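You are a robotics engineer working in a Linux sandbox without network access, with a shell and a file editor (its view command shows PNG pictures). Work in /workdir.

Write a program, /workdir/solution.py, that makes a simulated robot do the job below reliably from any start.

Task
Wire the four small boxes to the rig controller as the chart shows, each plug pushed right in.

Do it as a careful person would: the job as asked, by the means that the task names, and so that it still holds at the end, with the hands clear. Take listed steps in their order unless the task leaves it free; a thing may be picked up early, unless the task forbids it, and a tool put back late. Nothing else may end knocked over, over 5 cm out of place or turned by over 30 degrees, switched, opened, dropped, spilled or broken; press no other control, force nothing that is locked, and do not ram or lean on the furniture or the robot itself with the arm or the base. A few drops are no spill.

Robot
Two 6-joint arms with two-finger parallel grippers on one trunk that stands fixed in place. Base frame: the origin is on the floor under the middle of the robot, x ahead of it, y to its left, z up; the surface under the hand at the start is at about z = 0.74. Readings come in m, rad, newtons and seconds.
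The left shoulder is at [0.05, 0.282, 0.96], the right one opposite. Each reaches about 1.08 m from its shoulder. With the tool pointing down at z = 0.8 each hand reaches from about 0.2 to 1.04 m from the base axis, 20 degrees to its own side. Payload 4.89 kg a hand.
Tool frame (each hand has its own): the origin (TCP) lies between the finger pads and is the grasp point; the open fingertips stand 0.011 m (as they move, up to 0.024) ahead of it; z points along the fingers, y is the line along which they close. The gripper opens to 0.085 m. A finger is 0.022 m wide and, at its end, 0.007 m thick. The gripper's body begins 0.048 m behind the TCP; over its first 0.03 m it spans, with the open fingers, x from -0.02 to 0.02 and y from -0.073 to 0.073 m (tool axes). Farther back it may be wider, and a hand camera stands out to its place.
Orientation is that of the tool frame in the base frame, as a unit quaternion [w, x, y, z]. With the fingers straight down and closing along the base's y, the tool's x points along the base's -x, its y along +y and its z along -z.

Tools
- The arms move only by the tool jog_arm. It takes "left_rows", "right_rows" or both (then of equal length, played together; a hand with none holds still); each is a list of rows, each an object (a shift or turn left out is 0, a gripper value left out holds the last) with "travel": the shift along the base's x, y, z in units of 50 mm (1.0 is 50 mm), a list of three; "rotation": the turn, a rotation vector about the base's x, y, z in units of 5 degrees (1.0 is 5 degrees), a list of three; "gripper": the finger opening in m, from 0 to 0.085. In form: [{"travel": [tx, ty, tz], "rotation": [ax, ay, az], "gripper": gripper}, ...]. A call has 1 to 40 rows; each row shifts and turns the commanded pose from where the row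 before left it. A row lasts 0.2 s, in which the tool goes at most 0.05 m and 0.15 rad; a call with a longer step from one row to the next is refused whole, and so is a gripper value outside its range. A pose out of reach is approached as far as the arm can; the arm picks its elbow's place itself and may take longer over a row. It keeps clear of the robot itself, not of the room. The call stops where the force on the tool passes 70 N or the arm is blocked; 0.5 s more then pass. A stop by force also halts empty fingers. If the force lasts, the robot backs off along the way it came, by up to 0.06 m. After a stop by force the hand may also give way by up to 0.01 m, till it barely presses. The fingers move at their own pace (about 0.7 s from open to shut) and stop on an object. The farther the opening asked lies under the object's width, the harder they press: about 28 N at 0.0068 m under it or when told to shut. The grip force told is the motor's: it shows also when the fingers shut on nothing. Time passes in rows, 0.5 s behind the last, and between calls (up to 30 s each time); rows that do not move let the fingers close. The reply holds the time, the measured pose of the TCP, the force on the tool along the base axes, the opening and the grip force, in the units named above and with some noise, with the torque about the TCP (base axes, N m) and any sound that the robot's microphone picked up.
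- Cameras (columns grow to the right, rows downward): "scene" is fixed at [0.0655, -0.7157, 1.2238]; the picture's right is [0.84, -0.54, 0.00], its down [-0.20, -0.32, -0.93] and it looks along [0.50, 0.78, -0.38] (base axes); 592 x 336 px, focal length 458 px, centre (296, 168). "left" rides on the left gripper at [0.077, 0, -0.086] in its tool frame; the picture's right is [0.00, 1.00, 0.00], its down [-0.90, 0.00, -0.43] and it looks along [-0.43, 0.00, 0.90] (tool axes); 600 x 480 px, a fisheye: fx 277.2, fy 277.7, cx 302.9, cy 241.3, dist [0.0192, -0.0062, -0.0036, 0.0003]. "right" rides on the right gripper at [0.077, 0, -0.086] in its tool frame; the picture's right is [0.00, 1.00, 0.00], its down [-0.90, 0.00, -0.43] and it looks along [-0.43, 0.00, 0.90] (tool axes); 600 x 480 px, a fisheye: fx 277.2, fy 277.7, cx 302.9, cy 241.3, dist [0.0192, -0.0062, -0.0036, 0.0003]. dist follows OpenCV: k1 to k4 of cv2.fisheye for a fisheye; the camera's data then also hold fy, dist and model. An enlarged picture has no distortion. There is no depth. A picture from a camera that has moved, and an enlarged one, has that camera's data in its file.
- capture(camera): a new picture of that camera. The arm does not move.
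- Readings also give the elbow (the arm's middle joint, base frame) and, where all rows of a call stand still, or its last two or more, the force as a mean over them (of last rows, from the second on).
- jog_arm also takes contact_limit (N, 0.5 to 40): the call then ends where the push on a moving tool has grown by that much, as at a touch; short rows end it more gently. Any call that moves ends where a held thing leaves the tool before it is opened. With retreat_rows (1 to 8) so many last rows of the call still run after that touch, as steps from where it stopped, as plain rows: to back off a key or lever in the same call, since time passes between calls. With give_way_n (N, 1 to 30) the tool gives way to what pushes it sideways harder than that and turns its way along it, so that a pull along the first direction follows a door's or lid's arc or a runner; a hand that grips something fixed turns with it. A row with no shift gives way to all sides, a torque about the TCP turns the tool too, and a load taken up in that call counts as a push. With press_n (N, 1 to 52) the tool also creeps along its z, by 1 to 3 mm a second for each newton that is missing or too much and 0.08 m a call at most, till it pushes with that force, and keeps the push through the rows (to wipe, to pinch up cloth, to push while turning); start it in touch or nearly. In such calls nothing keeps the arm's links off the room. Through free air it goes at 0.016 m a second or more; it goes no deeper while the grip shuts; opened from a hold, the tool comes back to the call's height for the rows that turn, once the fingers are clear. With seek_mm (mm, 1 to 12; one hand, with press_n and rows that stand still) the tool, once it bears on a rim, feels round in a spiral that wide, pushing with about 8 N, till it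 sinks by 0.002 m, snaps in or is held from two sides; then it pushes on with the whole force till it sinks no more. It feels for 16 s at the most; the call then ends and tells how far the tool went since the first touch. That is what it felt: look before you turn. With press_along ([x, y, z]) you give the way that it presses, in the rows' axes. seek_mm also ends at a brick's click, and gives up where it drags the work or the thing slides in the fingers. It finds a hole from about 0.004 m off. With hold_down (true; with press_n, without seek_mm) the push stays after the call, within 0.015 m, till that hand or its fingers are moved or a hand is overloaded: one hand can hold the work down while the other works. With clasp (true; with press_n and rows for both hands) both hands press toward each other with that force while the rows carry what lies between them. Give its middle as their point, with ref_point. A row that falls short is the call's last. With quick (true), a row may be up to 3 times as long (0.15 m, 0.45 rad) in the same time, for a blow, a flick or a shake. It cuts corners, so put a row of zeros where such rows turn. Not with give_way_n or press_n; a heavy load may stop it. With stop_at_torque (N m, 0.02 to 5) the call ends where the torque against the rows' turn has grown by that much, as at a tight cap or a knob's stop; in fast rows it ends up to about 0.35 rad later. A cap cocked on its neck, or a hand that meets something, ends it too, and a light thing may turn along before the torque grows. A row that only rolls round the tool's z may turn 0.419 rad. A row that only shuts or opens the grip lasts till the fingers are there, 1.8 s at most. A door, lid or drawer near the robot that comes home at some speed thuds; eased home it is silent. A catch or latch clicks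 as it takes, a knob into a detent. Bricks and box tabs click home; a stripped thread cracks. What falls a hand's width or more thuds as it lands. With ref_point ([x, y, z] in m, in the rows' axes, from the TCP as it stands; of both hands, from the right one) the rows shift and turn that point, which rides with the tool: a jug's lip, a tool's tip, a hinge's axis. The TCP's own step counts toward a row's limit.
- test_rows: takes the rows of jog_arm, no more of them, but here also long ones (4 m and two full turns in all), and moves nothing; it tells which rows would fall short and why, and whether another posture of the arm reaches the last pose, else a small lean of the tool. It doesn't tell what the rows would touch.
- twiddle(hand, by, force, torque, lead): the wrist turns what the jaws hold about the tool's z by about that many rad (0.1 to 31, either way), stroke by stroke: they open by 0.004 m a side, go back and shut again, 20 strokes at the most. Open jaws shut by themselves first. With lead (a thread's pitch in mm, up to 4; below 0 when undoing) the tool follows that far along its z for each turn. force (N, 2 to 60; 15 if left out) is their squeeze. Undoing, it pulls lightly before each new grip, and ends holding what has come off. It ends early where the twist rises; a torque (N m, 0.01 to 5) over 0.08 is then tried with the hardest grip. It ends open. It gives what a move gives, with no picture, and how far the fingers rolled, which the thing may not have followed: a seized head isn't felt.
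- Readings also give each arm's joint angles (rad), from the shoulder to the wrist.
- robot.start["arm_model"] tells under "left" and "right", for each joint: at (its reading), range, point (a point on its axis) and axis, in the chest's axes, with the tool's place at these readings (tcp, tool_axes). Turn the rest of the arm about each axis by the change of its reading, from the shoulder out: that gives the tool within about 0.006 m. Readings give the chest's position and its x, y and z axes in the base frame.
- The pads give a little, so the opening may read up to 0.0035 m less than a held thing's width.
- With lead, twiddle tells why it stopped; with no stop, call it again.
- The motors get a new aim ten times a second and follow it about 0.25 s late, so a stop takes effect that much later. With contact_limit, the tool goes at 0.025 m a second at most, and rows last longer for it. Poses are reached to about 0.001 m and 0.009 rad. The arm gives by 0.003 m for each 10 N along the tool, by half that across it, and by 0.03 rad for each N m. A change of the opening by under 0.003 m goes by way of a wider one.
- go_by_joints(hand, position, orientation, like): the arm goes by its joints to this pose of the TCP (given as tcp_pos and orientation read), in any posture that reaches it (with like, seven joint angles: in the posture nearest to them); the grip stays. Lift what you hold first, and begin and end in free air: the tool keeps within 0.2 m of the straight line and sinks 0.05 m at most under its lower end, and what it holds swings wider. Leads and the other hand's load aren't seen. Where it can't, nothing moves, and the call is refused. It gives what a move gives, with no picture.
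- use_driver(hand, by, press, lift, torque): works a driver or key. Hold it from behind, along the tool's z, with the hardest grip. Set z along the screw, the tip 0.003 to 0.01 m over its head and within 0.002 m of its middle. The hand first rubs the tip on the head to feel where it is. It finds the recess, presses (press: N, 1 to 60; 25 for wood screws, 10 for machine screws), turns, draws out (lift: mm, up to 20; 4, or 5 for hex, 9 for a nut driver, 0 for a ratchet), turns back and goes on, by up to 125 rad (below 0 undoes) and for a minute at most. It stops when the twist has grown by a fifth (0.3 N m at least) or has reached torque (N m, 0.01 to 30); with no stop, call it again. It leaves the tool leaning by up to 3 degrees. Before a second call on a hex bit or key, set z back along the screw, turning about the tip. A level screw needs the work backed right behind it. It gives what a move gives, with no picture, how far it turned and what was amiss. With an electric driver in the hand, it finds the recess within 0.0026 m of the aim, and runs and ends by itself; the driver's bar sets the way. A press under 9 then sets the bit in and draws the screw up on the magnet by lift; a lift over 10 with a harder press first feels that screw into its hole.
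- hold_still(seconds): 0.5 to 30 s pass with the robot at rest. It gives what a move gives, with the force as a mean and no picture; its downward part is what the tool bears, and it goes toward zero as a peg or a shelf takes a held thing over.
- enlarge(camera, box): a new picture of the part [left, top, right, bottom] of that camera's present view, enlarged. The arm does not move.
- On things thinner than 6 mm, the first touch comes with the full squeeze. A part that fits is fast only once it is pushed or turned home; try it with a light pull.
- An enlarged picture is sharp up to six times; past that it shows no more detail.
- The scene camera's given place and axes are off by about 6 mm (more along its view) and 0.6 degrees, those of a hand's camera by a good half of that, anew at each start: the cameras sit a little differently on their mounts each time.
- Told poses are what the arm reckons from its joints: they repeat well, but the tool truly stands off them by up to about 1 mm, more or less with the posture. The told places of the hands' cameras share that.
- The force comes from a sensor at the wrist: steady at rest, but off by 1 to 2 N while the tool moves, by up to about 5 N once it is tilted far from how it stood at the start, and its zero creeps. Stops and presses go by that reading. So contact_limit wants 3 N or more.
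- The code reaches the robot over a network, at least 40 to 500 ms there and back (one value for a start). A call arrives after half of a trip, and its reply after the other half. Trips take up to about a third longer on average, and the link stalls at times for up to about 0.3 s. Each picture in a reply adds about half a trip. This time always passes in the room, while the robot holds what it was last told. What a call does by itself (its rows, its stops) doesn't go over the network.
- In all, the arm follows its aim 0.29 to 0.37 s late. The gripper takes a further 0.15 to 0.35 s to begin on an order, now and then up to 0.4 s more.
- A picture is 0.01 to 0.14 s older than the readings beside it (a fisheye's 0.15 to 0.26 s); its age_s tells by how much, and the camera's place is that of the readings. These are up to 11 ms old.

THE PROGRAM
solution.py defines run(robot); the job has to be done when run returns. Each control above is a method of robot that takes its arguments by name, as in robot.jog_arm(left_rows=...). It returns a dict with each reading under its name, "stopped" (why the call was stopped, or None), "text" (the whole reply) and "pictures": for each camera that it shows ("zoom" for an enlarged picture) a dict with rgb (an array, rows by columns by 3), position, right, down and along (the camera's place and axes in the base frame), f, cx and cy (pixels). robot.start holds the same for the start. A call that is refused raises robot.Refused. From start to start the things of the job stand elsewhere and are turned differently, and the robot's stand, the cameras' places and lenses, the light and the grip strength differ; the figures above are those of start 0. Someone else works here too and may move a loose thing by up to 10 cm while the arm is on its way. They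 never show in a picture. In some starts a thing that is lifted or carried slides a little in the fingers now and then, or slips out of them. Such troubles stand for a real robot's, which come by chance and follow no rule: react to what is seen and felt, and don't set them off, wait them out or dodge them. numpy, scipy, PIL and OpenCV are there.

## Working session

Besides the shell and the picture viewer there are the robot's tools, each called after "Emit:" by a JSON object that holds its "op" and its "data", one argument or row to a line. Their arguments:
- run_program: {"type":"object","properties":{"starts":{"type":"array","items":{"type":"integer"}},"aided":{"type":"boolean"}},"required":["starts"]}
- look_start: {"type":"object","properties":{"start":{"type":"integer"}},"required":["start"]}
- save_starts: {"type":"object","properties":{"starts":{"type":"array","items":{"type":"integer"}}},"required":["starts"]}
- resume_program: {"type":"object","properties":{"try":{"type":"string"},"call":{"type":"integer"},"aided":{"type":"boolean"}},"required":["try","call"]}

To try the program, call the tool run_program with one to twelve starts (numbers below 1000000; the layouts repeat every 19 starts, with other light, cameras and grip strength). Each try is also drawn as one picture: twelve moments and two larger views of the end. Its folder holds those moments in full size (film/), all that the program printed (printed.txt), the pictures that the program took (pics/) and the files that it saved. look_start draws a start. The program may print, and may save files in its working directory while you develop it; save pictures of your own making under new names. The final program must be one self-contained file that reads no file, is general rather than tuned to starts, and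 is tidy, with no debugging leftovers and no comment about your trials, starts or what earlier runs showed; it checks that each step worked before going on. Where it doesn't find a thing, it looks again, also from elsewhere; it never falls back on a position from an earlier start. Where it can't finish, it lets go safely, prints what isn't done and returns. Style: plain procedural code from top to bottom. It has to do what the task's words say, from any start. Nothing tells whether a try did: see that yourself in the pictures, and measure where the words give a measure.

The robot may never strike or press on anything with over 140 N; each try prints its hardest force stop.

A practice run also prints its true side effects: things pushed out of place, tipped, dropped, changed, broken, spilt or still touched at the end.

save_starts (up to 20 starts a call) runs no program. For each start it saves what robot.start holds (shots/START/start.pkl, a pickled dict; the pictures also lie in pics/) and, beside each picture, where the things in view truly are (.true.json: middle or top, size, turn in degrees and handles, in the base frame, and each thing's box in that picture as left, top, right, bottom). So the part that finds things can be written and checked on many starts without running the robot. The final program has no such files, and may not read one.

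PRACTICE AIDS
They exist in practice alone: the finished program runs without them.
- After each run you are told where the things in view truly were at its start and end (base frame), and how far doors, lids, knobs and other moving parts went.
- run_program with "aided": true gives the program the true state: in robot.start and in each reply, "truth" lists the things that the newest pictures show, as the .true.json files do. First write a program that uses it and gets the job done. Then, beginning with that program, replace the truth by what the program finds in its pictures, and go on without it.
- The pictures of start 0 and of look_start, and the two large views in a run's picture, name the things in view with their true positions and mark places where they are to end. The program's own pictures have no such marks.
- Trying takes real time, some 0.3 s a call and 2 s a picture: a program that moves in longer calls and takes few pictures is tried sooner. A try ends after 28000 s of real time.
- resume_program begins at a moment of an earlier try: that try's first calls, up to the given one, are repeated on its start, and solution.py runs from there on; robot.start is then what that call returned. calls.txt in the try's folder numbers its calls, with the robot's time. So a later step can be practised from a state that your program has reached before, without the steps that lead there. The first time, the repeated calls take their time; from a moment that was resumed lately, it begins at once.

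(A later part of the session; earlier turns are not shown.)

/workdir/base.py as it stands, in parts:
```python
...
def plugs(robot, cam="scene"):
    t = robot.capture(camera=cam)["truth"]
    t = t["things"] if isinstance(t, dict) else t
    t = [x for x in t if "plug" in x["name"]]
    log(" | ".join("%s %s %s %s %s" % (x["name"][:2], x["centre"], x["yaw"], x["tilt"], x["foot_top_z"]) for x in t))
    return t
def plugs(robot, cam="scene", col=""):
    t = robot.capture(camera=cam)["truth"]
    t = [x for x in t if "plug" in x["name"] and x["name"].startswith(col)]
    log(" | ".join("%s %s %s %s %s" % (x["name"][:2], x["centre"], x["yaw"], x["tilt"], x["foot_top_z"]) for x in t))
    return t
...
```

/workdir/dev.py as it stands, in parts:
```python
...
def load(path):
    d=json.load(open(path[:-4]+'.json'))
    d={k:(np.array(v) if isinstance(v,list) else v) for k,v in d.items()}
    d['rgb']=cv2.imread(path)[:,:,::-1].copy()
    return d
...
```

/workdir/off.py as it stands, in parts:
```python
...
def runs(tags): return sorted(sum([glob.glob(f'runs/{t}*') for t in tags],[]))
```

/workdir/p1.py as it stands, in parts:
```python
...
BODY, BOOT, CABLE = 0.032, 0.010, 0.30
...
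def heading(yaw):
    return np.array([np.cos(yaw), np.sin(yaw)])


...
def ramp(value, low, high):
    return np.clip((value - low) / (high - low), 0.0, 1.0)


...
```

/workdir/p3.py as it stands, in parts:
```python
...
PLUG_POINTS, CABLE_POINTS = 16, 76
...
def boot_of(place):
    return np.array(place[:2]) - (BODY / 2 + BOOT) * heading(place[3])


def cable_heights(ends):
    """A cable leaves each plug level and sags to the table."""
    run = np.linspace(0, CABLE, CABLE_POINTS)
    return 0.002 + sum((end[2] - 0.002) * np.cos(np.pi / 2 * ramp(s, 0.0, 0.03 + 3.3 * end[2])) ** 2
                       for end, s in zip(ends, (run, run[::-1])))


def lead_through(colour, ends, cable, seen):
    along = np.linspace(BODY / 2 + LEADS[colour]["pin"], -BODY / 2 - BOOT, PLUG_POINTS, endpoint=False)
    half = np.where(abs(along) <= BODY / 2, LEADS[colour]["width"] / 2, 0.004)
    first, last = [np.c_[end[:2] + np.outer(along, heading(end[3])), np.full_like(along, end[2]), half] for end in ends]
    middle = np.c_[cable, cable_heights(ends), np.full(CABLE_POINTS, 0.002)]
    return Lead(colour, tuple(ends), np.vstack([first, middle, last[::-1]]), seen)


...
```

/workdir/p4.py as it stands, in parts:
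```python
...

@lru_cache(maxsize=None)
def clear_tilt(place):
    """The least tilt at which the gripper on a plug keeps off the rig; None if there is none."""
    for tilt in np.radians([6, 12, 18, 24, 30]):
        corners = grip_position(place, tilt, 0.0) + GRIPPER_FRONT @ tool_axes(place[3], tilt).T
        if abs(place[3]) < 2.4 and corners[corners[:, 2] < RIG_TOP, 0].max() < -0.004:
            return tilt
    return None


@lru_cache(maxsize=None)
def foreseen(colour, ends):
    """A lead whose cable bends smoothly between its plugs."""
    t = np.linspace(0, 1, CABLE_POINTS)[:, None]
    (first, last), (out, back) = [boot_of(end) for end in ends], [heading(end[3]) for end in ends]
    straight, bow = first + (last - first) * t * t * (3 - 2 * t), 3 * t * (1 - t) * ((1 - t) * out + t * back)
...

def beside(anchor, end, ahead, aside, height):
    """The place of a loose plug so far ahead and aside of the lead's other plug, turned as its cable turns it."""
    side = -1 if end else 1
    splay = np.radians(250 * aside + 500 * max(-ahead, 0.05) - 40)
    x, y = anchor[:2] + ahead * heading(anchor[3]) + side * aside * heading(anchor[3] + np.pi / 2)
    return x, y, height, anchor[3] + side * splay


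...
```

```bash
cd /workdir && cat p5.py
```

```text
# ---------------------------------------------------------------- handling a plug

def fit_plug(pic, colour, place, turns):
    """The place near this one at which a plug's outline best matches a close picture, how well it matches,
    and whether another lead shows where the fingers would come down."""
    lead, step, axes = LEADS[colour], 0.0005, turned(place[3])
    pic = dict(pic, position=(pic["position"] - place[:3]) @ axes, axes=axes.T @ pic["axes"])
    ground = plane(*[np.arange(-100, 101) * step] * 2, 0.0)
    scores = colour_scores(sample(log_colours(pic), project(pic, ground)), step, ground[..., 0] < 0.01)
    ways = np.array([way for way in product((-1, 0, 1), repeat=3) if any(way)])
    corners = ways[ways.all(axis=1)] * (np.array([BODY, lead["width"], lead["height"]]) / 2 - 0.003)
    surface = (corners[:, None] + 0.003 * ways / np.linalg.norm(ways, axis=1)[:, None]).reshape(-1, 3)
    disc = cv2.getStructuringElement(cv2.MORPH_ELLIPSE, (11, 11))
    matches = []
    for turn in turns:
        points = surface @ turned(turn).T
        flat = at_height(points[:, :2], pic["position"], points[:, 2], 0.0) / step + 60
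        body = np.zeros((121, 121), np.float32)
        cv2.fillConvexPoly(body, cv2.convexHull(np.int32(flat[:, ::-1] * 16)), 1.0, shift=4)
        inside, outside = body - cv2.erode(body, disc), cv2.dilate(body, disc) - body
        model = inside / inside.sum() - outside / outside.sum()
        matches.append(cv2.matchTemplate(np.float32(scores[colour]), model, cv2.TM_CCORR))
    best, row, col = np.unravel_index(np.argmax(matches), np.shape(matches))
    shift = ground[row + 60, col + 60]
    along, across, _ = np.moveaxis((ground - shift) @ turned(turns[best]), -1, 0)
    fingers = (abs(along + GRIP_BACK + 0.003) < 0.014) & (abs(across) < lead["width"] / 2 + FINGER_PLAY + 0.008)
    cluttered = max(scores[other][fingers].mean() for other in LEADS if other != colour) > 0.01
    return (*(place[:3] + axes @ shift), place[3] + turns[best]), matches[best][row, col], cluttered


def is_holding(hand, colour):
    return abs(reading(hand, "opening") - LEADS[colour]["width"]) < 0.0035


def let_go(hand, colour):
    """Open a little and draw the fingers straight back."""
    jog(hand, [{"gripper": LEADS[colour]["width"] + 0.008}])
    here, axes = tool_pose(hand)
    move(hand, [(here - 0.06 * axes[:, 2], axes)], step=0.015)


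def take(hand, colour, place):
    """Grip a plug. Gives its middle in the tool's frame and the tool's tilt, or None with the hand empty."""
    width, tilt = LEADS[colour]["width"], clear_tilt(place) or np.radians(30)
    if not travel(hand, grip_position(place, tilt, 0.06), tool_axes(place[3], tilt), width + 2 * FINGER_PLAY):
        return None
    pic = zoom(hand, place[:3], 170)
    found, match, cluttered = fit_plug(pic, colour, place, np.radians(np.arange(-16, 17)))
    tag(colour=colour, place=place, found=found); log("   hover", colour, found, "match", match, "clutter", cluttered, "tilt", np.degrees(tilt)); err("hover", colour, found)  #DBG
    if match < 0.45 or np.linalg.norm(np.subtract(found, place)[:2]) > 0.012:
        return None
    goal, axes = grip_position(found, tilt, 0.005 if cluttered else 0.001), tool_axes(found[3], tilt)
    move(hand, [(goal - 0.055 * axes[:, 2], axes)])
    if not move(hand, [(goal, axes)], step=0.005, contact_limit=5):
        here = tool_pose(hand)[0]
        if np.linalg.norm(here - goal) > 0.005:
            move(hand, [(here - 0.06 * axes[:, 2], axes)], step=0.015)
            return None
        move(hand, [(here + 0.001 * UP, axes)])
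    zoom(hand, found[:3], 170); tag(colour=colour, stage="bottom", found=found)  #DBG
    jog(hand, [{"gripper": 0.0}])
    log("      shut", tool_pose(hand)[0], reading(hand, "opening"), reading(hand, "grasp_force"), reading(hand, "force"))  #DBG
    if abs(reading(hand, "opening") - width) > 0.0012:
        let_go(hand, colour)
        return None
    here, axes = tool_pose(hand)
    return (found[:3] - here) @ axes * [1, 0, 1], tilt


def carry(hand, grip, place):
    """Lift the plug over the other leads and bring it down at a place; stop if it is lost or its cable pulls."""
    middle, tilt = grip
    here, axes = tool_pose(hand)
    next_axes = tool_axes(place[3], tilt)
    goal = place[:3] - next_axes @ middle
    height = max(0.066 - (axes @ middle)[2], here[2])
    stops = [(here + axes[:, 2] * (height - here[2]) / axes[2, 2], axes), (np.r_[goal[:2], height], next_axes)]
    return move(hand, stops + [(goal, next_axes)], step=0.02, contact_limit=6)


def draw_out(hand, colour):
    """Pull the held plug straight back until its pin is clear of the rig."""
    here, axes = tool_pose(hand)
    clear = min(here[0], -BODY - LEADS[colour]["pin"] - 0.005)
    move(hand, [(np.r_[clear, here[1:]], axes)], step=0.005, contact_limit=40)


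def push_in(hand, colour, name, grip):
    """Feel the held plug into its socket and press it till it snaps home."""
    middle, tilt = grip
    axes, ahead = tool_axes(0.0, tilt), hand.frame[:, 0].tolist()
    home = home_place(name)[:3] - axes @ middle
    zoom(hand, tool_pose(hand)[0] + axes @ middle + 0.01 * AHEAD, 170); tag(colour=colour, stage="pre", name=name, grip=grip); err("held", colour, (*(tool_pose(hand)[0] + axes @ middle), 0.0))  #DBG
    move(hand, [(home - (LEADS[colour]["pin"] + 0.003) * AHEAD, axes)], step=0.005, contact_limit=5)
    snapped = "snap" in jog(hand, [{}] * 3, press_n=20, seek_mm=5, press_along=ahead)["text"]
    log("      short", (home - tool_pose(hand)[0]) * 1000)  #DBG
    if not snapped and home[0] - tool_pose(hand)[0][0] < LEADS[colour]["pin"] - 0.004:
        snapped = "snap" in jog(hand, [{}] * 15, press_n=35, press_along=ahead)["text"]
        log("      short", (home - tool_pose(hand)[0]) * 1000)  #DBG
    return snapped or abs(home[0] - tool_pose(hand)[0][0]) < 0.003


def seen_gap(hand, name):
    """How far the plug in a socket stands off the rig, seen from straight above; None if no plug shows."""
    travel(hand, [0.06, SOCKET_Y[name], 0.165], tool_axes(0.0))
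    place = home_place(name)
    pic = zoom(hand, place[:3], 140)
    found, match, _ = fit_plug(pic, COLOUR_OF[name], place, [0.0])
    tag(colour=COLOUR_OF[name], place=place, found=found); log("   gap", name, np.subtract(place, found)[:2] * 1000, "match", match); err("home", COLOUR_OF[name], place)  #DBG
    return place[0] - found[0] if match > 0.45 and abs(found[1] - place[1]) < 0.004 else None


def make_move(hand, leads, under, step, history):
    """Take a plug to its socket or to a spot on the table. One that won't go in is laid down for a fresh grip."""
    index, end, place = step
    colour, start = leads[index].colour, leads[index].ends[end]
    grip = take(hand, colour, start)
    if grip is None:
        return
    if not is_lying(start):
        draw_out(hand, colour)
    if not is_lying(place):
        name = LEADS[colour]["sockets"][end]
        if carry(hand, grip, (place[0] - LEADS[colour]["pin"] - 0.012, *place[1:])):
            if push_in(hand, colour, name, grip):
                let_go(hand, colour)
                seen_gap(hand, name)
                return
            draw_out(hand, colour)
        other_step = best_move(leads, under, laying_moves(leads, index, end, history), history)
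        place = other_step[2] if other_step else start
    if is_holding(hand, colour):
        carry(hand, grip, place)
    let_go(hand, colour)


# ---------------------------------------------------------------- the job

def wire(hands):
    """Move plugs until all eight are in."""
    hand, history = hands[1], []
    for _ in range(20):
        tried = {LEADS[list(LEADS)[index]]["sockets"][end] for index, end, place in history if not is_lying(place)}
        leads, under = survey(hand, tried)
        if leads is None:
            print("Not done: a plug can't be found.")
            return
        choices = plugging_moves(leads)
        if not choices:
            for name in SOCKET_Y:
                seen_gap(hand, name)
            return
        for index, end in product(range(len(leads)), (0, 1)):
            choices += laying_moves(leads, index, end, history)
        step = best_move(leads, under, choices, history)
        log("MOVE", leads[step[0]].colour, step[1], step[2] if is_lying(step[2]) else "in")  #DBG
        if hand is not hands[step[0] // 2]:
            park(hand)
            hand = hands[step[0] // 2]
        history.append(step)
        make_move(hand, leads, under, step, history)
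    print("Not done")


def run(robot):
    hands = [new_hand(robot, "left", 1), new_hand(robot, "right", -1)]
    if find_rig(hands):
        wire(hands)
    else:
        print("Not done: the rig wasn't found, so nothing is wired.")
    for hand in hands:
        park(hand)
```

```bash
cd /workdir && cat t_pred.py; echo ------; cat t_plan.py; echo ------; cat off.py; echo -----; cat summ.py; ls runs
```

```text
exec(open('off.py').read())
log=lambda *a,**k:0
out=[];n=0;ims=[]
for r in runs(sys.argv[1:]):
    Z=[z for z in zooms(r) if z['who']=='survey']; S=[]
    if os.path.exists(r+'/leads.pkl'): S=pickle.load(open(r+'/leads.pkl','rb'))
    else:
      for k in range(len(Z)//2):
        tiles=[rgb(z) for z in Z[2*k:2*k+2]]; T={(t[0],*np.round(t[1],3)):t for z in tiles for t in z['truth']}.values()
        tried={nm for nm in SOCKET_Y for t in T if t[0]==COLOUR_OF[nm] and t[1][2]>0.03 and abs(t[1][1]-SOCKET_Y[nm])<0.005}
        maps=lead_maps(tiles); eye=tiles[0]['position']; S.append([read_lead(maps,eye,c,tried) for c in LEADS])
      pickle.dump(S,open(r+'/leads.pkl','wb'))
    L=lambda l:np.linalg.norm(np.diff(l.line[PLUG_POINTS:-PLUG_POINTS,:3],axis=0),axis=1).sum()
    for A,B in zip(S,S[1:]):
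        for a,b in zip(A,B):
            if a is None or b is None or min(L(a),L(b))<0.28: continue
            for e in (0,1):
                if is_lying(a.ends[e]) and not is_lying(b.ends[e]):
                    p=moved(a,e,b.ends[e]); d=lambda p:np.linalg.norm(b.line[:,None,:2]-p.line[None,:,:2],axis=-1).min(1).max()*1000
                    out.append((is_lying(a.ends[1-e]),d(p),d(foreseen(b.colour,b.ends)),1000*np.linalg.norm(np.subtract(p.ends[1-e],b.ends[1-e])[:2]),abs(np.degrees(p.ends[1-e][3]-b.ends[1-e][3]))))
                    if len(ims)<32 and (is_lying(a.ends[1-e]) or len(out)%4==0):
                        im=np.full((200,200,3),255,np.uint8); y0=(b.ends[0][1]+b.ends[1][1])/2
                        for l,c in ((a,(200,200,200)),(p,(0,0,255)),(b,(0,0,0))): cv2.polylines(im,[np.int32(np.c_[100-(l.line[:,1]-y0)*600,10-l.line[:,0]*600])],False,c,1,cv2.LINE_AA)
                        ims.append(im)
out=np.array(out)
for k in (1,0): print(k,(out[:,0]==k).sum(),np.percentile(out[out[:,0]==k,1:],[50,80,95],axis=0).round(0).tolist())
while len(ims)%8: ims.append(ims[0]*0)
cv2.imwrite('v/a.png',np.vstack([np.hstack(ims[k:k+8]) for k in range(0,len(ims),8)]))
------
import os,pickle,time,sys
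src=''.join(open(p).read() for p in ('p1.py','dbg.py','p2.py','p3.py','p4.py'))
ALL=pickle.load(open('all.pkl','rb'))
os.chdir('v'); exec(src); LOG=sys.stdout
def torig(pic,rig):
    M=turned(rig[3]); o=rig[:3]-[0,0,0.04]
    return dict(pic,position=(pic['position']-o)@M,axes=M.T@np.array([pic['right'],pic['down'],pic['along']]).T)
for s,E in ALL.items():
  for h in ('left','right'):
    t=time.time()
    rig=E[h]['rig']; tiles=[torig(p,rig) for p in E[h]['top']][::-1]
    maps=lead_maps(tiles); eye=tiles[0]['position']
    leads=tuple(read_lead(maps,eye,c,set()) for c in LEADS)
    draw(SimpleNamespace(reply={'t':f'start {s} ({s%19})'}),tiles,maps,leads)
    if None in leads or h=='right': continue
    under=read_crossings(maps,eye,leads); t1=time.time(); out=''
    ol=log; log=lambda *a,**k: costs.append(round(float(a[-1]),1)); costs=[]; hist=[]
    for n in range(14):
        if not plugging_moves(leads): break
        ch=plugging_moves(leads)+[m for i in range(4) for e in (0,1) for m in laying_moves(leads,i,e,hist)]
        st=best_move(leads,under,ch,hist); hist.append(st)
        leads,under,tr=after_move(leads,{p:under[p] for p in PAIRS},st)
        out+=f" {leads[st[0]].colour[0]}{st[1]}"+(f"@{st[2][0]:.2f},{st[2][1]:.2f}" if is_lying(st[2]) else '')+(f"({tr:.1f})" if tr>0.05 else '')
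    log=ol
    print('   ==>',out,costs,round(t1-t,1),round(time.time()-t1,1))
------
import os,pickle,time,sys,glob
src=''.join(open('/workdir/'+p).read() for p in ('p1.py','dbg.py','p2.py','p3.py','p4.py','p5.py'))
os.chdir('/workdir/v'); exec(src); LOG=sys.stdout; os.chdir('/workdir')
def zooms(run):
    Z=pickle.load(open(run+'/data.pkl','rb'))['zooms']; F=sorted(glob.glob(run+'/pics/*_zoom.png'),key=lambda f:int(os.path.basename(f).split('_')[0]))
    for z,f in zip(Z,F): z['file']=f
    return [z for z in Z if 'file' in z]
def rgb(z): return dict(z,rgb=cv2.imread(z['file'])[...,::-1])
def runs(tags): return sorted(sum([glob.glob(f'runs/{t}*') for t in tags],[]))
-----
import sys,re
# compact view of a log: summ.py run [from survey] [to survey]
L=open(sys.argv[1]+'/log.txt').read().splitlines()
lo=int(sys.argv[2]) if len(sys.argv)>2 else 0; hi=int(sys.argv[3]) if len(sys.argv)>3 else 99
n=-1; out=''
for l in L:
    w=l.split()
    if w[0]=='survey':
        n=int(w[1])
        if lo<=n<=hi: out+='\n'+w[1]+' '+re.sub(r"L3[01]\d",'',' '.join(w[3:])).replace("'",'')
        continue
    if not lo<=n<=hi: continue
    if w[0]=='cross': out+=f" {w[1][0]}>{w[4][0]}{int(w[6]):+d}"
    elif w[0]=='plan': out+=f" c{float(w[3]):.1f}"
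    elif w[0]=='MOVE': out+=f" => {w[1][0]}{w[2]}"+('' if w[3]=='in' else '@%d,%d'%(float(w[3][1:-1])*1000,float(w[4][:-1])*1000))
    elif w[0]=='hover':
        m=float(w[w.index('match')+1])
        if m<0.7: out+=f' HOV{m:.2f}'
        if 'True' in w: out+=' high'
    elif w[0]=='shut': out+=' o%.1f'%(float(w[4])*1000)
    elif w[0]=='true-held':
        v=[float(x) for x in re.findall(r'-?\d+\.?\d*',l)]
        if max(map(abs,v[:3]))>2 or abs(v[3])>1 or v[4]<89: out+=' HELD'+l.split('held')[1]
    elif w[0]=='jog':
        if 'snap' in l: out+=' snap'
        elif 'changed by as much' in l: out+=' touch(z%.0f)'%(float(w[4][:-1])*1000)
        else: out+=' JOG'+l[l.index('F'):][:150].replace('the left tool went since the first touch','went').replace('the right tool went since the first touch','went')
    elif w[0]=='short':
        if float(w[1][1:-1])>-0.3: out+=' short'+w[1][1:-1]
    elif w[0]=='gap': out+=' gap'+w[2][1:-1]+('' if float(w[-1])>0.6 else '(m%s)'%w[-1][:4])
    elif w[0] in('match','socket'): out+=' {'+l.strip()+'}'
    elif w[0] not in ('true-hover','true-home','rough','rig','origin'): out+=' '+l.strip()
print(out)
002_start0
003_start0
004_start0
005_start1
005_start11
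005_start12
005_start14
005_start15
005_start16
005_start18
005_start2
005_start4
005_start5
005_start6
005_start9
006_start0
006_start12
007_start10
007_start11
007_start19
007_start20
007_start23
007_start24
007_start28
007_start31
007_start33
007_start34
007_start35
007_start37
008_start0
008_start1
008_start10
008_start12
008_start15
008_start18
008_start4
008_start5
```

View /workdir/v/a.png

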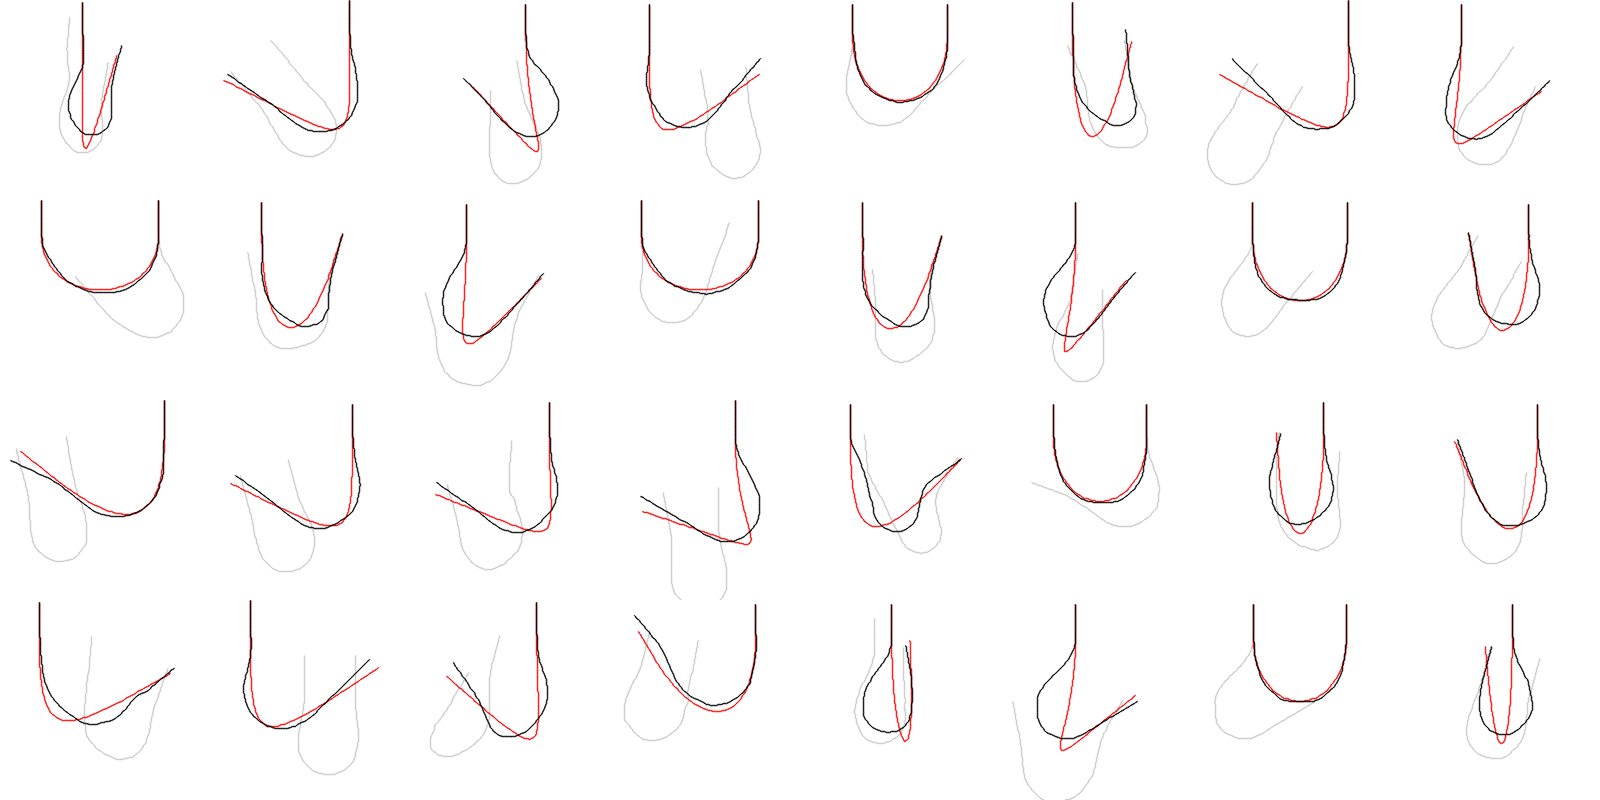

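```bash
cd /workdir && cat > t_ela.py <<'EOF'
exec(open('off.py').read())
log=lambda *a,**k:0
S=[l for r in runs(['008']) for A in pickle.load(open(r+'/leads.pkl','rb')) for l in A if l is not None]
L=lambda l:np.linalg.norm(np.diff(l.line[PLUG_POINTS:-PLUG_POINTS,:3],axis=0),axis=1).sum()
S=[l for l in S if L(l)>0.28]
seen=set(); U=[]
for l in S:
    k=(l.colour,*np.round(np.ravel(l.ends)[[0,1,4,5]]/0.01))
    if k not in seen: seen.add(k); U.append(l)
print(len(U), np.percentile([L(l) for l in U],[5,50,95]))
def ela(ends,w,T,it=8,ln=CABLE):
    s=(np.arange(CABLE_POINTS-1)+0.5)/(CABLE_POINTS-1)
    modes=np.sin(np.outer(s,np.pi*np.arange(1,7)))/np.arange(1,7)
    rest=ends[0][3]+np.pi+T*ramp(s,0.5-w,0.5+w)+(np.pi-T+ends[1][3]-ends[0][3])*s
    ds=np.sqrt((ln/len(s))**2-np.diff(cable_heights(ends))**2)
    a=np.zeros(6); first,last=boot_of(ends[0]),boot_of(ends[1])
    for _ in range(it):
        st=ds*heading(rest+modes@a)
        J=np.array([-st[1],st[0]])@modes
        a=J.T@np.linalg.solve(J@J.T+1e-8*np.eye(2),J@a+last-first-st.sum(1))
    return first+np.vstack([[0,0],np.cumsum(st.T,0)])
d=lambda b,c:np.linalg.norm(b.line[PLUG_POINTS:-PLUG_POINTS,None,:2]-c[None],axis=-1).min(1).max()*1000
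for w,T in ((0.5,np.pi),(0.3,np.pi),(0.2,np.pi),(0.15,np.pi),(0.2,2),(0.15,2),(0.25,4)):
  for ln in (0.30,0.305):
    o=np.array([(sum(map(is_lying,l.ends)),d(l,ela(l.ends,w,T,ln=ln))) for l in U])
    print(w,round(T,1),ln,[np.percentile(o[o[:,0]==k,1],[50,80,95]).round(1).tolist() for k in (0,1,2)])
for it in (2,3,4,5,6): print(it,np.percentile([np.linalg.norm(ela(l.ends,.2,np.pi,it)[-1]-boot_of(l.ends[1]))*1000 for l in U],[50,95,100]))
EOF
python t_ela.py
```

```text
150 [0.30369319 0.30926979 0.31655152]
0.5 3.1 0.3 [[12.4, 15.2, 16.2], [10.0, 12.1, 40.3], [7.8, 11.6, 24.5]]
0.5 3.1 0.305 [[9.5, 12.3, 13.7], [7.6, 9.8, 41.8], [6.4, 10.3, 25.0]]
0.3 3.1 0.3 [[13.0, 15.4, 16.3], [11.4, 13.5, 41.5], [8.1, 10.7, 23.1]]
0.3 3.1 0.305 [[10.0, 12.5, 13.8], [8.7, 11.4, 42.9], [6.2, 9.2, 24.0]]
0.2 3.1 0.3 [[13.1, 15.4, 17.8], [14.3, 17.8, 36.8], [12.6, 18.3, 30.5]]
0.2 3.1 0.305 [[11.6, 14.0, 16.5], [13.0, 16.8, 38.5], [12.3, 17.4, 29.6]]
0.15 3.1 0.3 [[17.6, 19.9, 22.4], [21.1, 25.4, 43.6], [18.4, 25.1, 36.4]]
0.15 3.1 0.305 [[16.1, 18.6, 21.2], [19.7, 24.2, 42.7], [17.9, 24.2, 35.5]]
0.2 2 0.3 [[11.6, 13.9, 16.0], [11.2, 14.8, 39.5], [10.4, 15.1, 28.1]]
0.2 2 0.305 [[9.9, 12.1, 14.5], [9.7, 13.5, 40.9], [9.9, 14.1, 27.5]]
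0.15 2 0.3 [[14.4, 16.8, 19.0], [15.4, 19.2, 38.7], [14.2, 19.3, 31.8]]
0.15 2 0.305 [[12.6, 15.0, 17.5], [13.9, 17.6, 37.8], [13.4, 18.3, 31.7]]
0.25 4 0.3 [[10.2, 12.7, 14.3], [10.4, 13.2, 40.0], [8.4, 12.2, 25.3]]
0.25 4 0.305 [[8.6, 10.7, 12.5], [8.6, 12.1, 41.8], [7.6, 11.5, 24.6]]
2 [ 9.36428103 46.75835758 60.36012493]
3 [ 0.28639342  4.13740181 30.02872062]
4 [5.23007383e-04 2.08516260e-01 1.32914026e+01]
5 [6.85764842e-05 1.09467805e-03 2.54798487e+00]
6 [6.78202352e-05 1.73857914e-04 7.86400574e-01]
```

```bash
cd /workdir && python - <<'EOF'
import re
s=open('p4.py').read()
a=s.index('@lru_cache(maxsize=None)\ndef foreseen'); b=s.index('def beside')
s=s[:a]+'''@lru_cache(maxsize=None)
def foreseen(colour, ends):
    """A lead whose cable takes the way of least bending between its plugs."""
    share, orders = (np.arange(CABLE_POINTS - 1) + 0.5) / (CABLE_POINTS - 1), np.arange(1, 6)
    even_turn = ends[0][3] + np.pi + (np.pi + ends[1][3] - ends[0][3]) * share
    waves, bends = np.sin(np.pi * np.outer(share, orders)) / orders, np.zeros(len(orders))
    first, last = [boot_of(end) for end in ends]
    for _ in range(5):
        steps = CABLE / len(share) * heading(even_turn + waves @ bends)
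        slopes = np.array([-steps[1], steps[0]]) @ waves
        bends = slopes.T @ np.linalg.solve(slopes @ slopes.T + 1e-6 * np.eye(2), slopes @ bends + last - first - steps.sum(1))
    return lead_through(colour, ends, np.cumsum(np.vstack([first, steps.T]), axis=0), False)


'''+s[b:]
open('p4.py','w').write(s)
EOF
python t_pred.py 008; python t_plan.py | grep "==>"
```

```text
1 37 [[21.0, 7.0, 12.0, 10.0], [27.0, 15.0, 21.0, 15.0], [41.0, 45.0, 50.0, 20.0]]
0 28 [[6.0, 6.0, 0.0, 0.0], [8.0, 8.0, 0.0, 0.0], [31.0, 31.0, 0.0, 0.0]]
   ==>  o0@-0.13,-0.25 g1 g0 w1 b1 w0(0.1) b0 o0 o1 [1.2, 0.1, 0.1, 0.1, 0.1, 0.1, 0.0, 0.1, 0.0] 2.5 3.8
   ==>  w0@-0.17,0.08 g1 b1 b0 g0(0.1) o0 o1 w0 w1 [1.1, 0.0, 0.0, 0.0, 0.1, 0.0, 0.0, 0.1, 0.0] 2.3 2.1
   ==>  g1@-0.06,-0.04 o0 o1 g1 g0 w1(0.1) b1(0.1) w0(0.2) b0 [1.4, 0.3, 0.3, 0.4, 0.3, 0.3, 0.2, 0.2, 0.0] 2.2 2.1
   ==>  o0@-0.13,-0.11(0.3) b0@-0.18,0.25 g1 o1(0.1) w1 b1 w0(0.1) o0(0.1) g0(0.1) b0(0.3) [3.7, 1.7, 0.6, 0.6, 0.6, 0.6, 0.6, 0.6, 0.4, 0.4] 2.3 5.4
   ==>  o0@-0.05,-0.24 w1 b1 g1 g0 w0(0.7) b0(0.3) o0 o1 [2.1, 1.0, 1.0, 1.0, 1.0, 1.1, 0.3, 0.1, 0.0] 2.1 3.8
   ==>  g0@-0.17,0.02(0.2) o0@-0.20,-0.19(0.2) b1 b0 o1 w0(0.3) w1 g0 g1 o0 [3.6, 1.5, 0.3, 0.3, 0.3, 0.3, 0.0, 0.1, 0.0, 0.1] 2.3 5.9
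   ==>  o1 o0 b0 g1(0.1) g0 w1 b1 w0 [0.1, 0.1, 0.1, 0.1, 0.0, 0.0, 0.0, 0.0] 2.4 0.6
   ==>  b1@-0.19,0.02(0.4) g0@-0.16,-0.05(0.1) w0 w1 o1(1.2) g1(0.1) o0(0.9) b1 b0(0.3) g0 [6.3, 3.7, 2.6, 2.6, 2.6, 1.3, 1.3, 0.4, 0.3, 0.1] 2.3 12.9
   ==>  o1@-0.10,-0.25(0.1) w1 b1 g1 w0(1.0) b0 o1(0.1) g0(0.1) o0(0.1) [2.5, 1.3, 1.3, 1.3, 1.3, 0.3, 0.4, 0.2, 0.1] 2.5 5.5
   ==>  g1@-0.09,-0.19(0.1) b0 o0(0.2) g0(0.1) w1(0.1) b1(0.4) w0 g1(0.1) o1 [2.1, 1.0, 1.0, 0.8, 0.7, 0.6, 0.1, 0.2, 0.0] 2.5 3.9
   ==>  b1@-0.20,-0.04 o1@-0.14,-0.26 w1 b0 g0 g1 o0(0.2) o1 b1(0.3) w0 [3.0, 1.5, 0.5, 0.5, 0.5, 0.5, 0.5, 0.4, 0.4, 0.0] 2.3 6.5
   ==>  b1@-0.08,0.23 o1 o0 g1 g0 w1 w0 b1 b0 [1.1, 0.0, 0.0, 0.0, 0.0, 0.0, 0.0, 0.1, 0.0] 2.4 2.0
```

View /workdir/v/a.png

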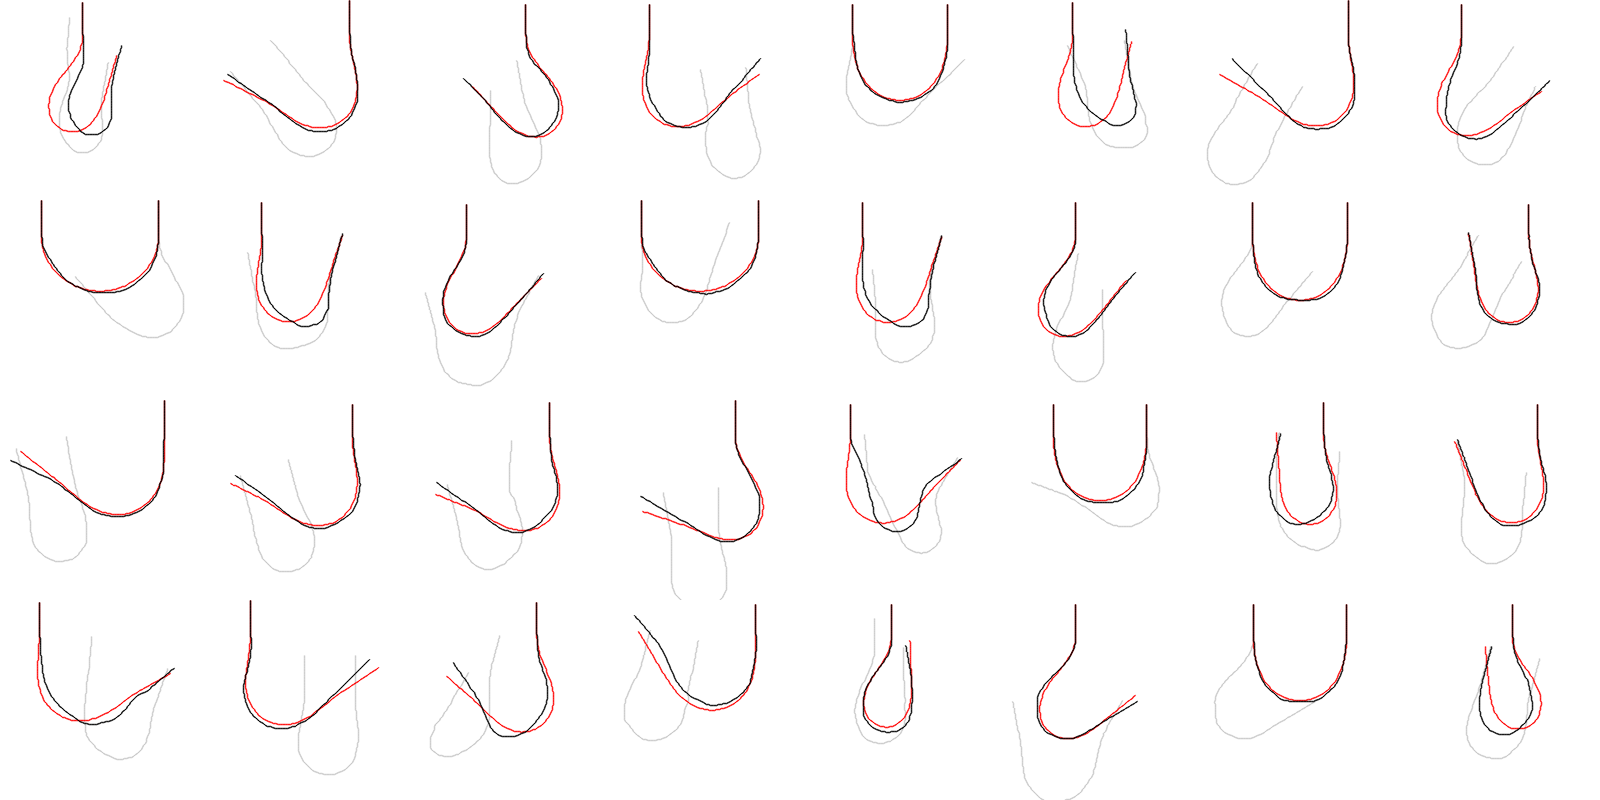

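```bash
cd /workdir && python summ.py runs/008_start5 | cut -c1-420; grep -h "heard" runs/008_*/log.txt | grep -o "heard[^']*" | sort | uniq -c; grep -A1 "  gap" runs/008_start5/log.txt | tail -30; cat t_fit.py
```

```text
0 b[(-130,263,35),(-80,196,35)] w[(-68,14,5),(-62,-69,0)] g[(-98,-29,0),(-96,-113,0)] o[(-124,-161,10),(-110,-245,10)] g>w-1 c3.0 => g1@-157,-74 high o16.0 touch(z33)
1 b[(-130,263,35),(-80,196,35)] w[(-68,14,5),(-62,-69,5)]L102 g[(-100,-27,-5),(-159,-75,0)] o[(-126,-163,10),(-110,-245,10)] w>g-1 c0.7 => w1 o17.9 snap gap1.0
2 b[(-130,263,35),(-80,195,35)] w[(-68,16,-10),in]L73 g[(-100,-25,-10),(-149,-71,0)] o[(-126,-163,10),(-108,-245,10)] c0.2 => b1 o15.2 snap gap0.0
3 b[(-122,261,65),in] w[(-70,18,-10),in]L75 g[(-100,-25,-10),(-149,-71,0)] o[(-126,-163,10),(-108,-245,10)] c0.2 => o0 o12.7 snap gap0.0
4 b[(-124,259,65),in] w[(-72,18,-10),in]L76 g[(-100,-25,-10),(-149,-71,0)] o[in,(-100,-239,-40)] c0.2 => o1 o13.3 snap gap0.0
5 b[(-124,259,65),in] w[(-70,18,-10),in]L75 g[(-100,-25,-10),(-149,-71,0)] o[in,in] c0.3 => w0 o19.2 touch(z87) c1.4 {socket CAMERA 0.0}
6 b[(-122,261,65),in] w[(-72,48,0),in]L87 g[(-98,-27,-15),(-147,-71,0)] o[in,in] c2.7 => b1@-121,216 high o15.2 JOGF [0.7, 0.7, -0.4] 0.0152 ['heard: pop'] touch(z30) {socket B 0.0} {socket CAMERA 0.0}
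7 b[(-132,263,-5),(-124,215,5)] w[(-72,48,0),in]L87 g[(-100,-27,-15),(-147,-73,-5)] o[in,in] c0.1 => g1 high o16.0 snap gap1.0 {socket B 0.0} {socket CAMERA 0.0} {match green [-0.0835, -0.0235] 0.6529}
8 b[(-124,215,5),(-132,265,-5)]L101 w[(-70,50,10),in]L89 g[(-84,-23,25),in] o[in,in] g>o-1 c0.0 => g0 high o16.0 touch(z78) c1.1 {socket B 0.0} {socket CAMERA 0.0} {socket D 0.0019}
9 b[(-124,215,5),(-130,263,-5)]L101 w[(-68,50,25),in]L77 g[(-58,-39,15),in] o[in,in] g>o-1 c0.0 => b0 high o15.2 JOGF [-1.0, 0.3, -0.2] 0.0148 ['went: [0.0057, 0.0001, 0.0013]', 'stopped in row 3 (left hand): it sank and bears aga short6.6242 snap gap0.0 {socket B 0.0} {socket CAMERA 0.0} {socket D 0.0026}
10 b[in,(-66,307,-5)] w[(-68,50,25),in] g[(-58,-39,15),in] o[in,in] g>w-1 w>g+1 g>o-1 c8.7 => w0 o17.9 snap gap1.5 {socket B 0.0} {socket D 0.0}
11 b[in,(-66,305,-5)] w[in,in] g[(-98,56,70),in] o[in,in] g>w-1 g>o-1 c1.5 => g0 high o16.0 HELD [1.5, -0.5, 0.8] 0.0 tilt 86 thick 18 snap gap0.0 {socket B 0.0}
12 b[in,(-68,305,-5)] w[in,in] g[in,in] o[in,in] g>o-1 c0.2 => b1 high o14.8 JOGF [-1.0, -0.1, 0.0] 0.0148 ['went: [0.0159, -0.0001, 0.0015]', 'stopped in row 3 (left hand): it sank and bears ag short2.0814 snap gap-0.5
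13 b[in,in]L292 w[in,in] g[in,in] o[in,in] b>w-1 g>o-1 gap0.0 gap1.5 gap-0.5 gap3.5 gap-0.5 gap-0.5 gap0.0 gap-1.0
     11 heard: pop
     68 heard: snap
      2 heard: thud
      true-home [0.9, 1.6, 0.6] 0.0 tilt 88 thick 16
--
   gap FORCE [0.0, 0.0] match 0.7654
      true-home [0.8, -0.7, 0.3] 0.0 tilt 90 thick 16
--
   gap CAMERA [1.5, 0.0] match 0.7701
      true-home [0.5, -0.2, 1.3] 0.0 tilt 88 thick 13
--
   gap D [0.0, 0.5] match 0.7974
      true-home [0.8, 1.6, 0.6] 0.0 tilt 88 thick 16
--
   gap B [-0.5, -0.5] match 0.796
      true-home [1.3, -0.2, 0.3] 0.0 tilt 90 thick 16
--
   gap FORCE [0.0, 0.0] match 0.7653
      true-home [0.8, -0.7, 0.3] 0.0 tilt 90 thick 16
   gap CAMERA [1.5, 0.0] match 0.7745
      true-home [0.5, -0.2, 1.3] 0.0 tilt 88 thick 13
   gap B [-0.5, -0.5] match 0.7877
      true-home [1.3, -0.2, 0.3] 0.0 tilt 90 thick 16
   gap C [3.5, -1.0] match 0.781
      true-home [-2.0, 0.7, -0.7] -2.0 tilt 92 thick 14
   gap D [-0.5, 0.0] match 0.8125
      true-home [1.1, -0.2, 1.3] 0.0 tilt 88 thick 16
   gap F [-0.5, 0.0] match 0.768
      true-home [2.1, -0.2, 0.3] 0.0 tilt 89 thick 15
   gap GRIPPER [0.0, -0.5] match 0.8244
      true-home [1.5, -0.2, 0.3] 0.0 tilt 89 thick 15
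   gap STOP [-1.0, -1.0] match 0.7782
      true-home [1.5, 0.3, 1.3] 0.0 tilt 88 thick 15
exec(open('off.py').read())
for who in ('take','seen_gap'):
  R={c:[] for c in LEADS}
  for r in runs(sys.argv[1:]):
    for z in zooms(r):
        if z['who']==who and 'place' in z:
            c=z['colour']; f,m,cl=fit_plug(rgb(z),c,z['place'],np.radians(np.arange(-16,17)) if who=='take' else [0.0])
            ts=[t for t in z['truth'] if t[0]==c]
            if not ts: continue
            t=min(ts,key=lambda t:np.linalg.norm(t[1][:3]-f[:3])); d=(t[1][:3]-f[:3])@turned(f[3])*1000; a=np.degrees(wrapped(t[1][3]-f[3]))
            R[c].append((d[0],d[1],a,m,cl))
            if abs(d[0])>2.5 or abs(d[1])>2.5 or abs(a)>3 or m<0.65: print(who,z['file'][5:],c,d.round(1),round(a),round(float(m),2))
  for c in R: print(who,c,len(R[c]),np.mean(R[c],0).round(2),np.std(R[c],0).round(2)[:4],np.min(R[c],0)[3].round(2))
```

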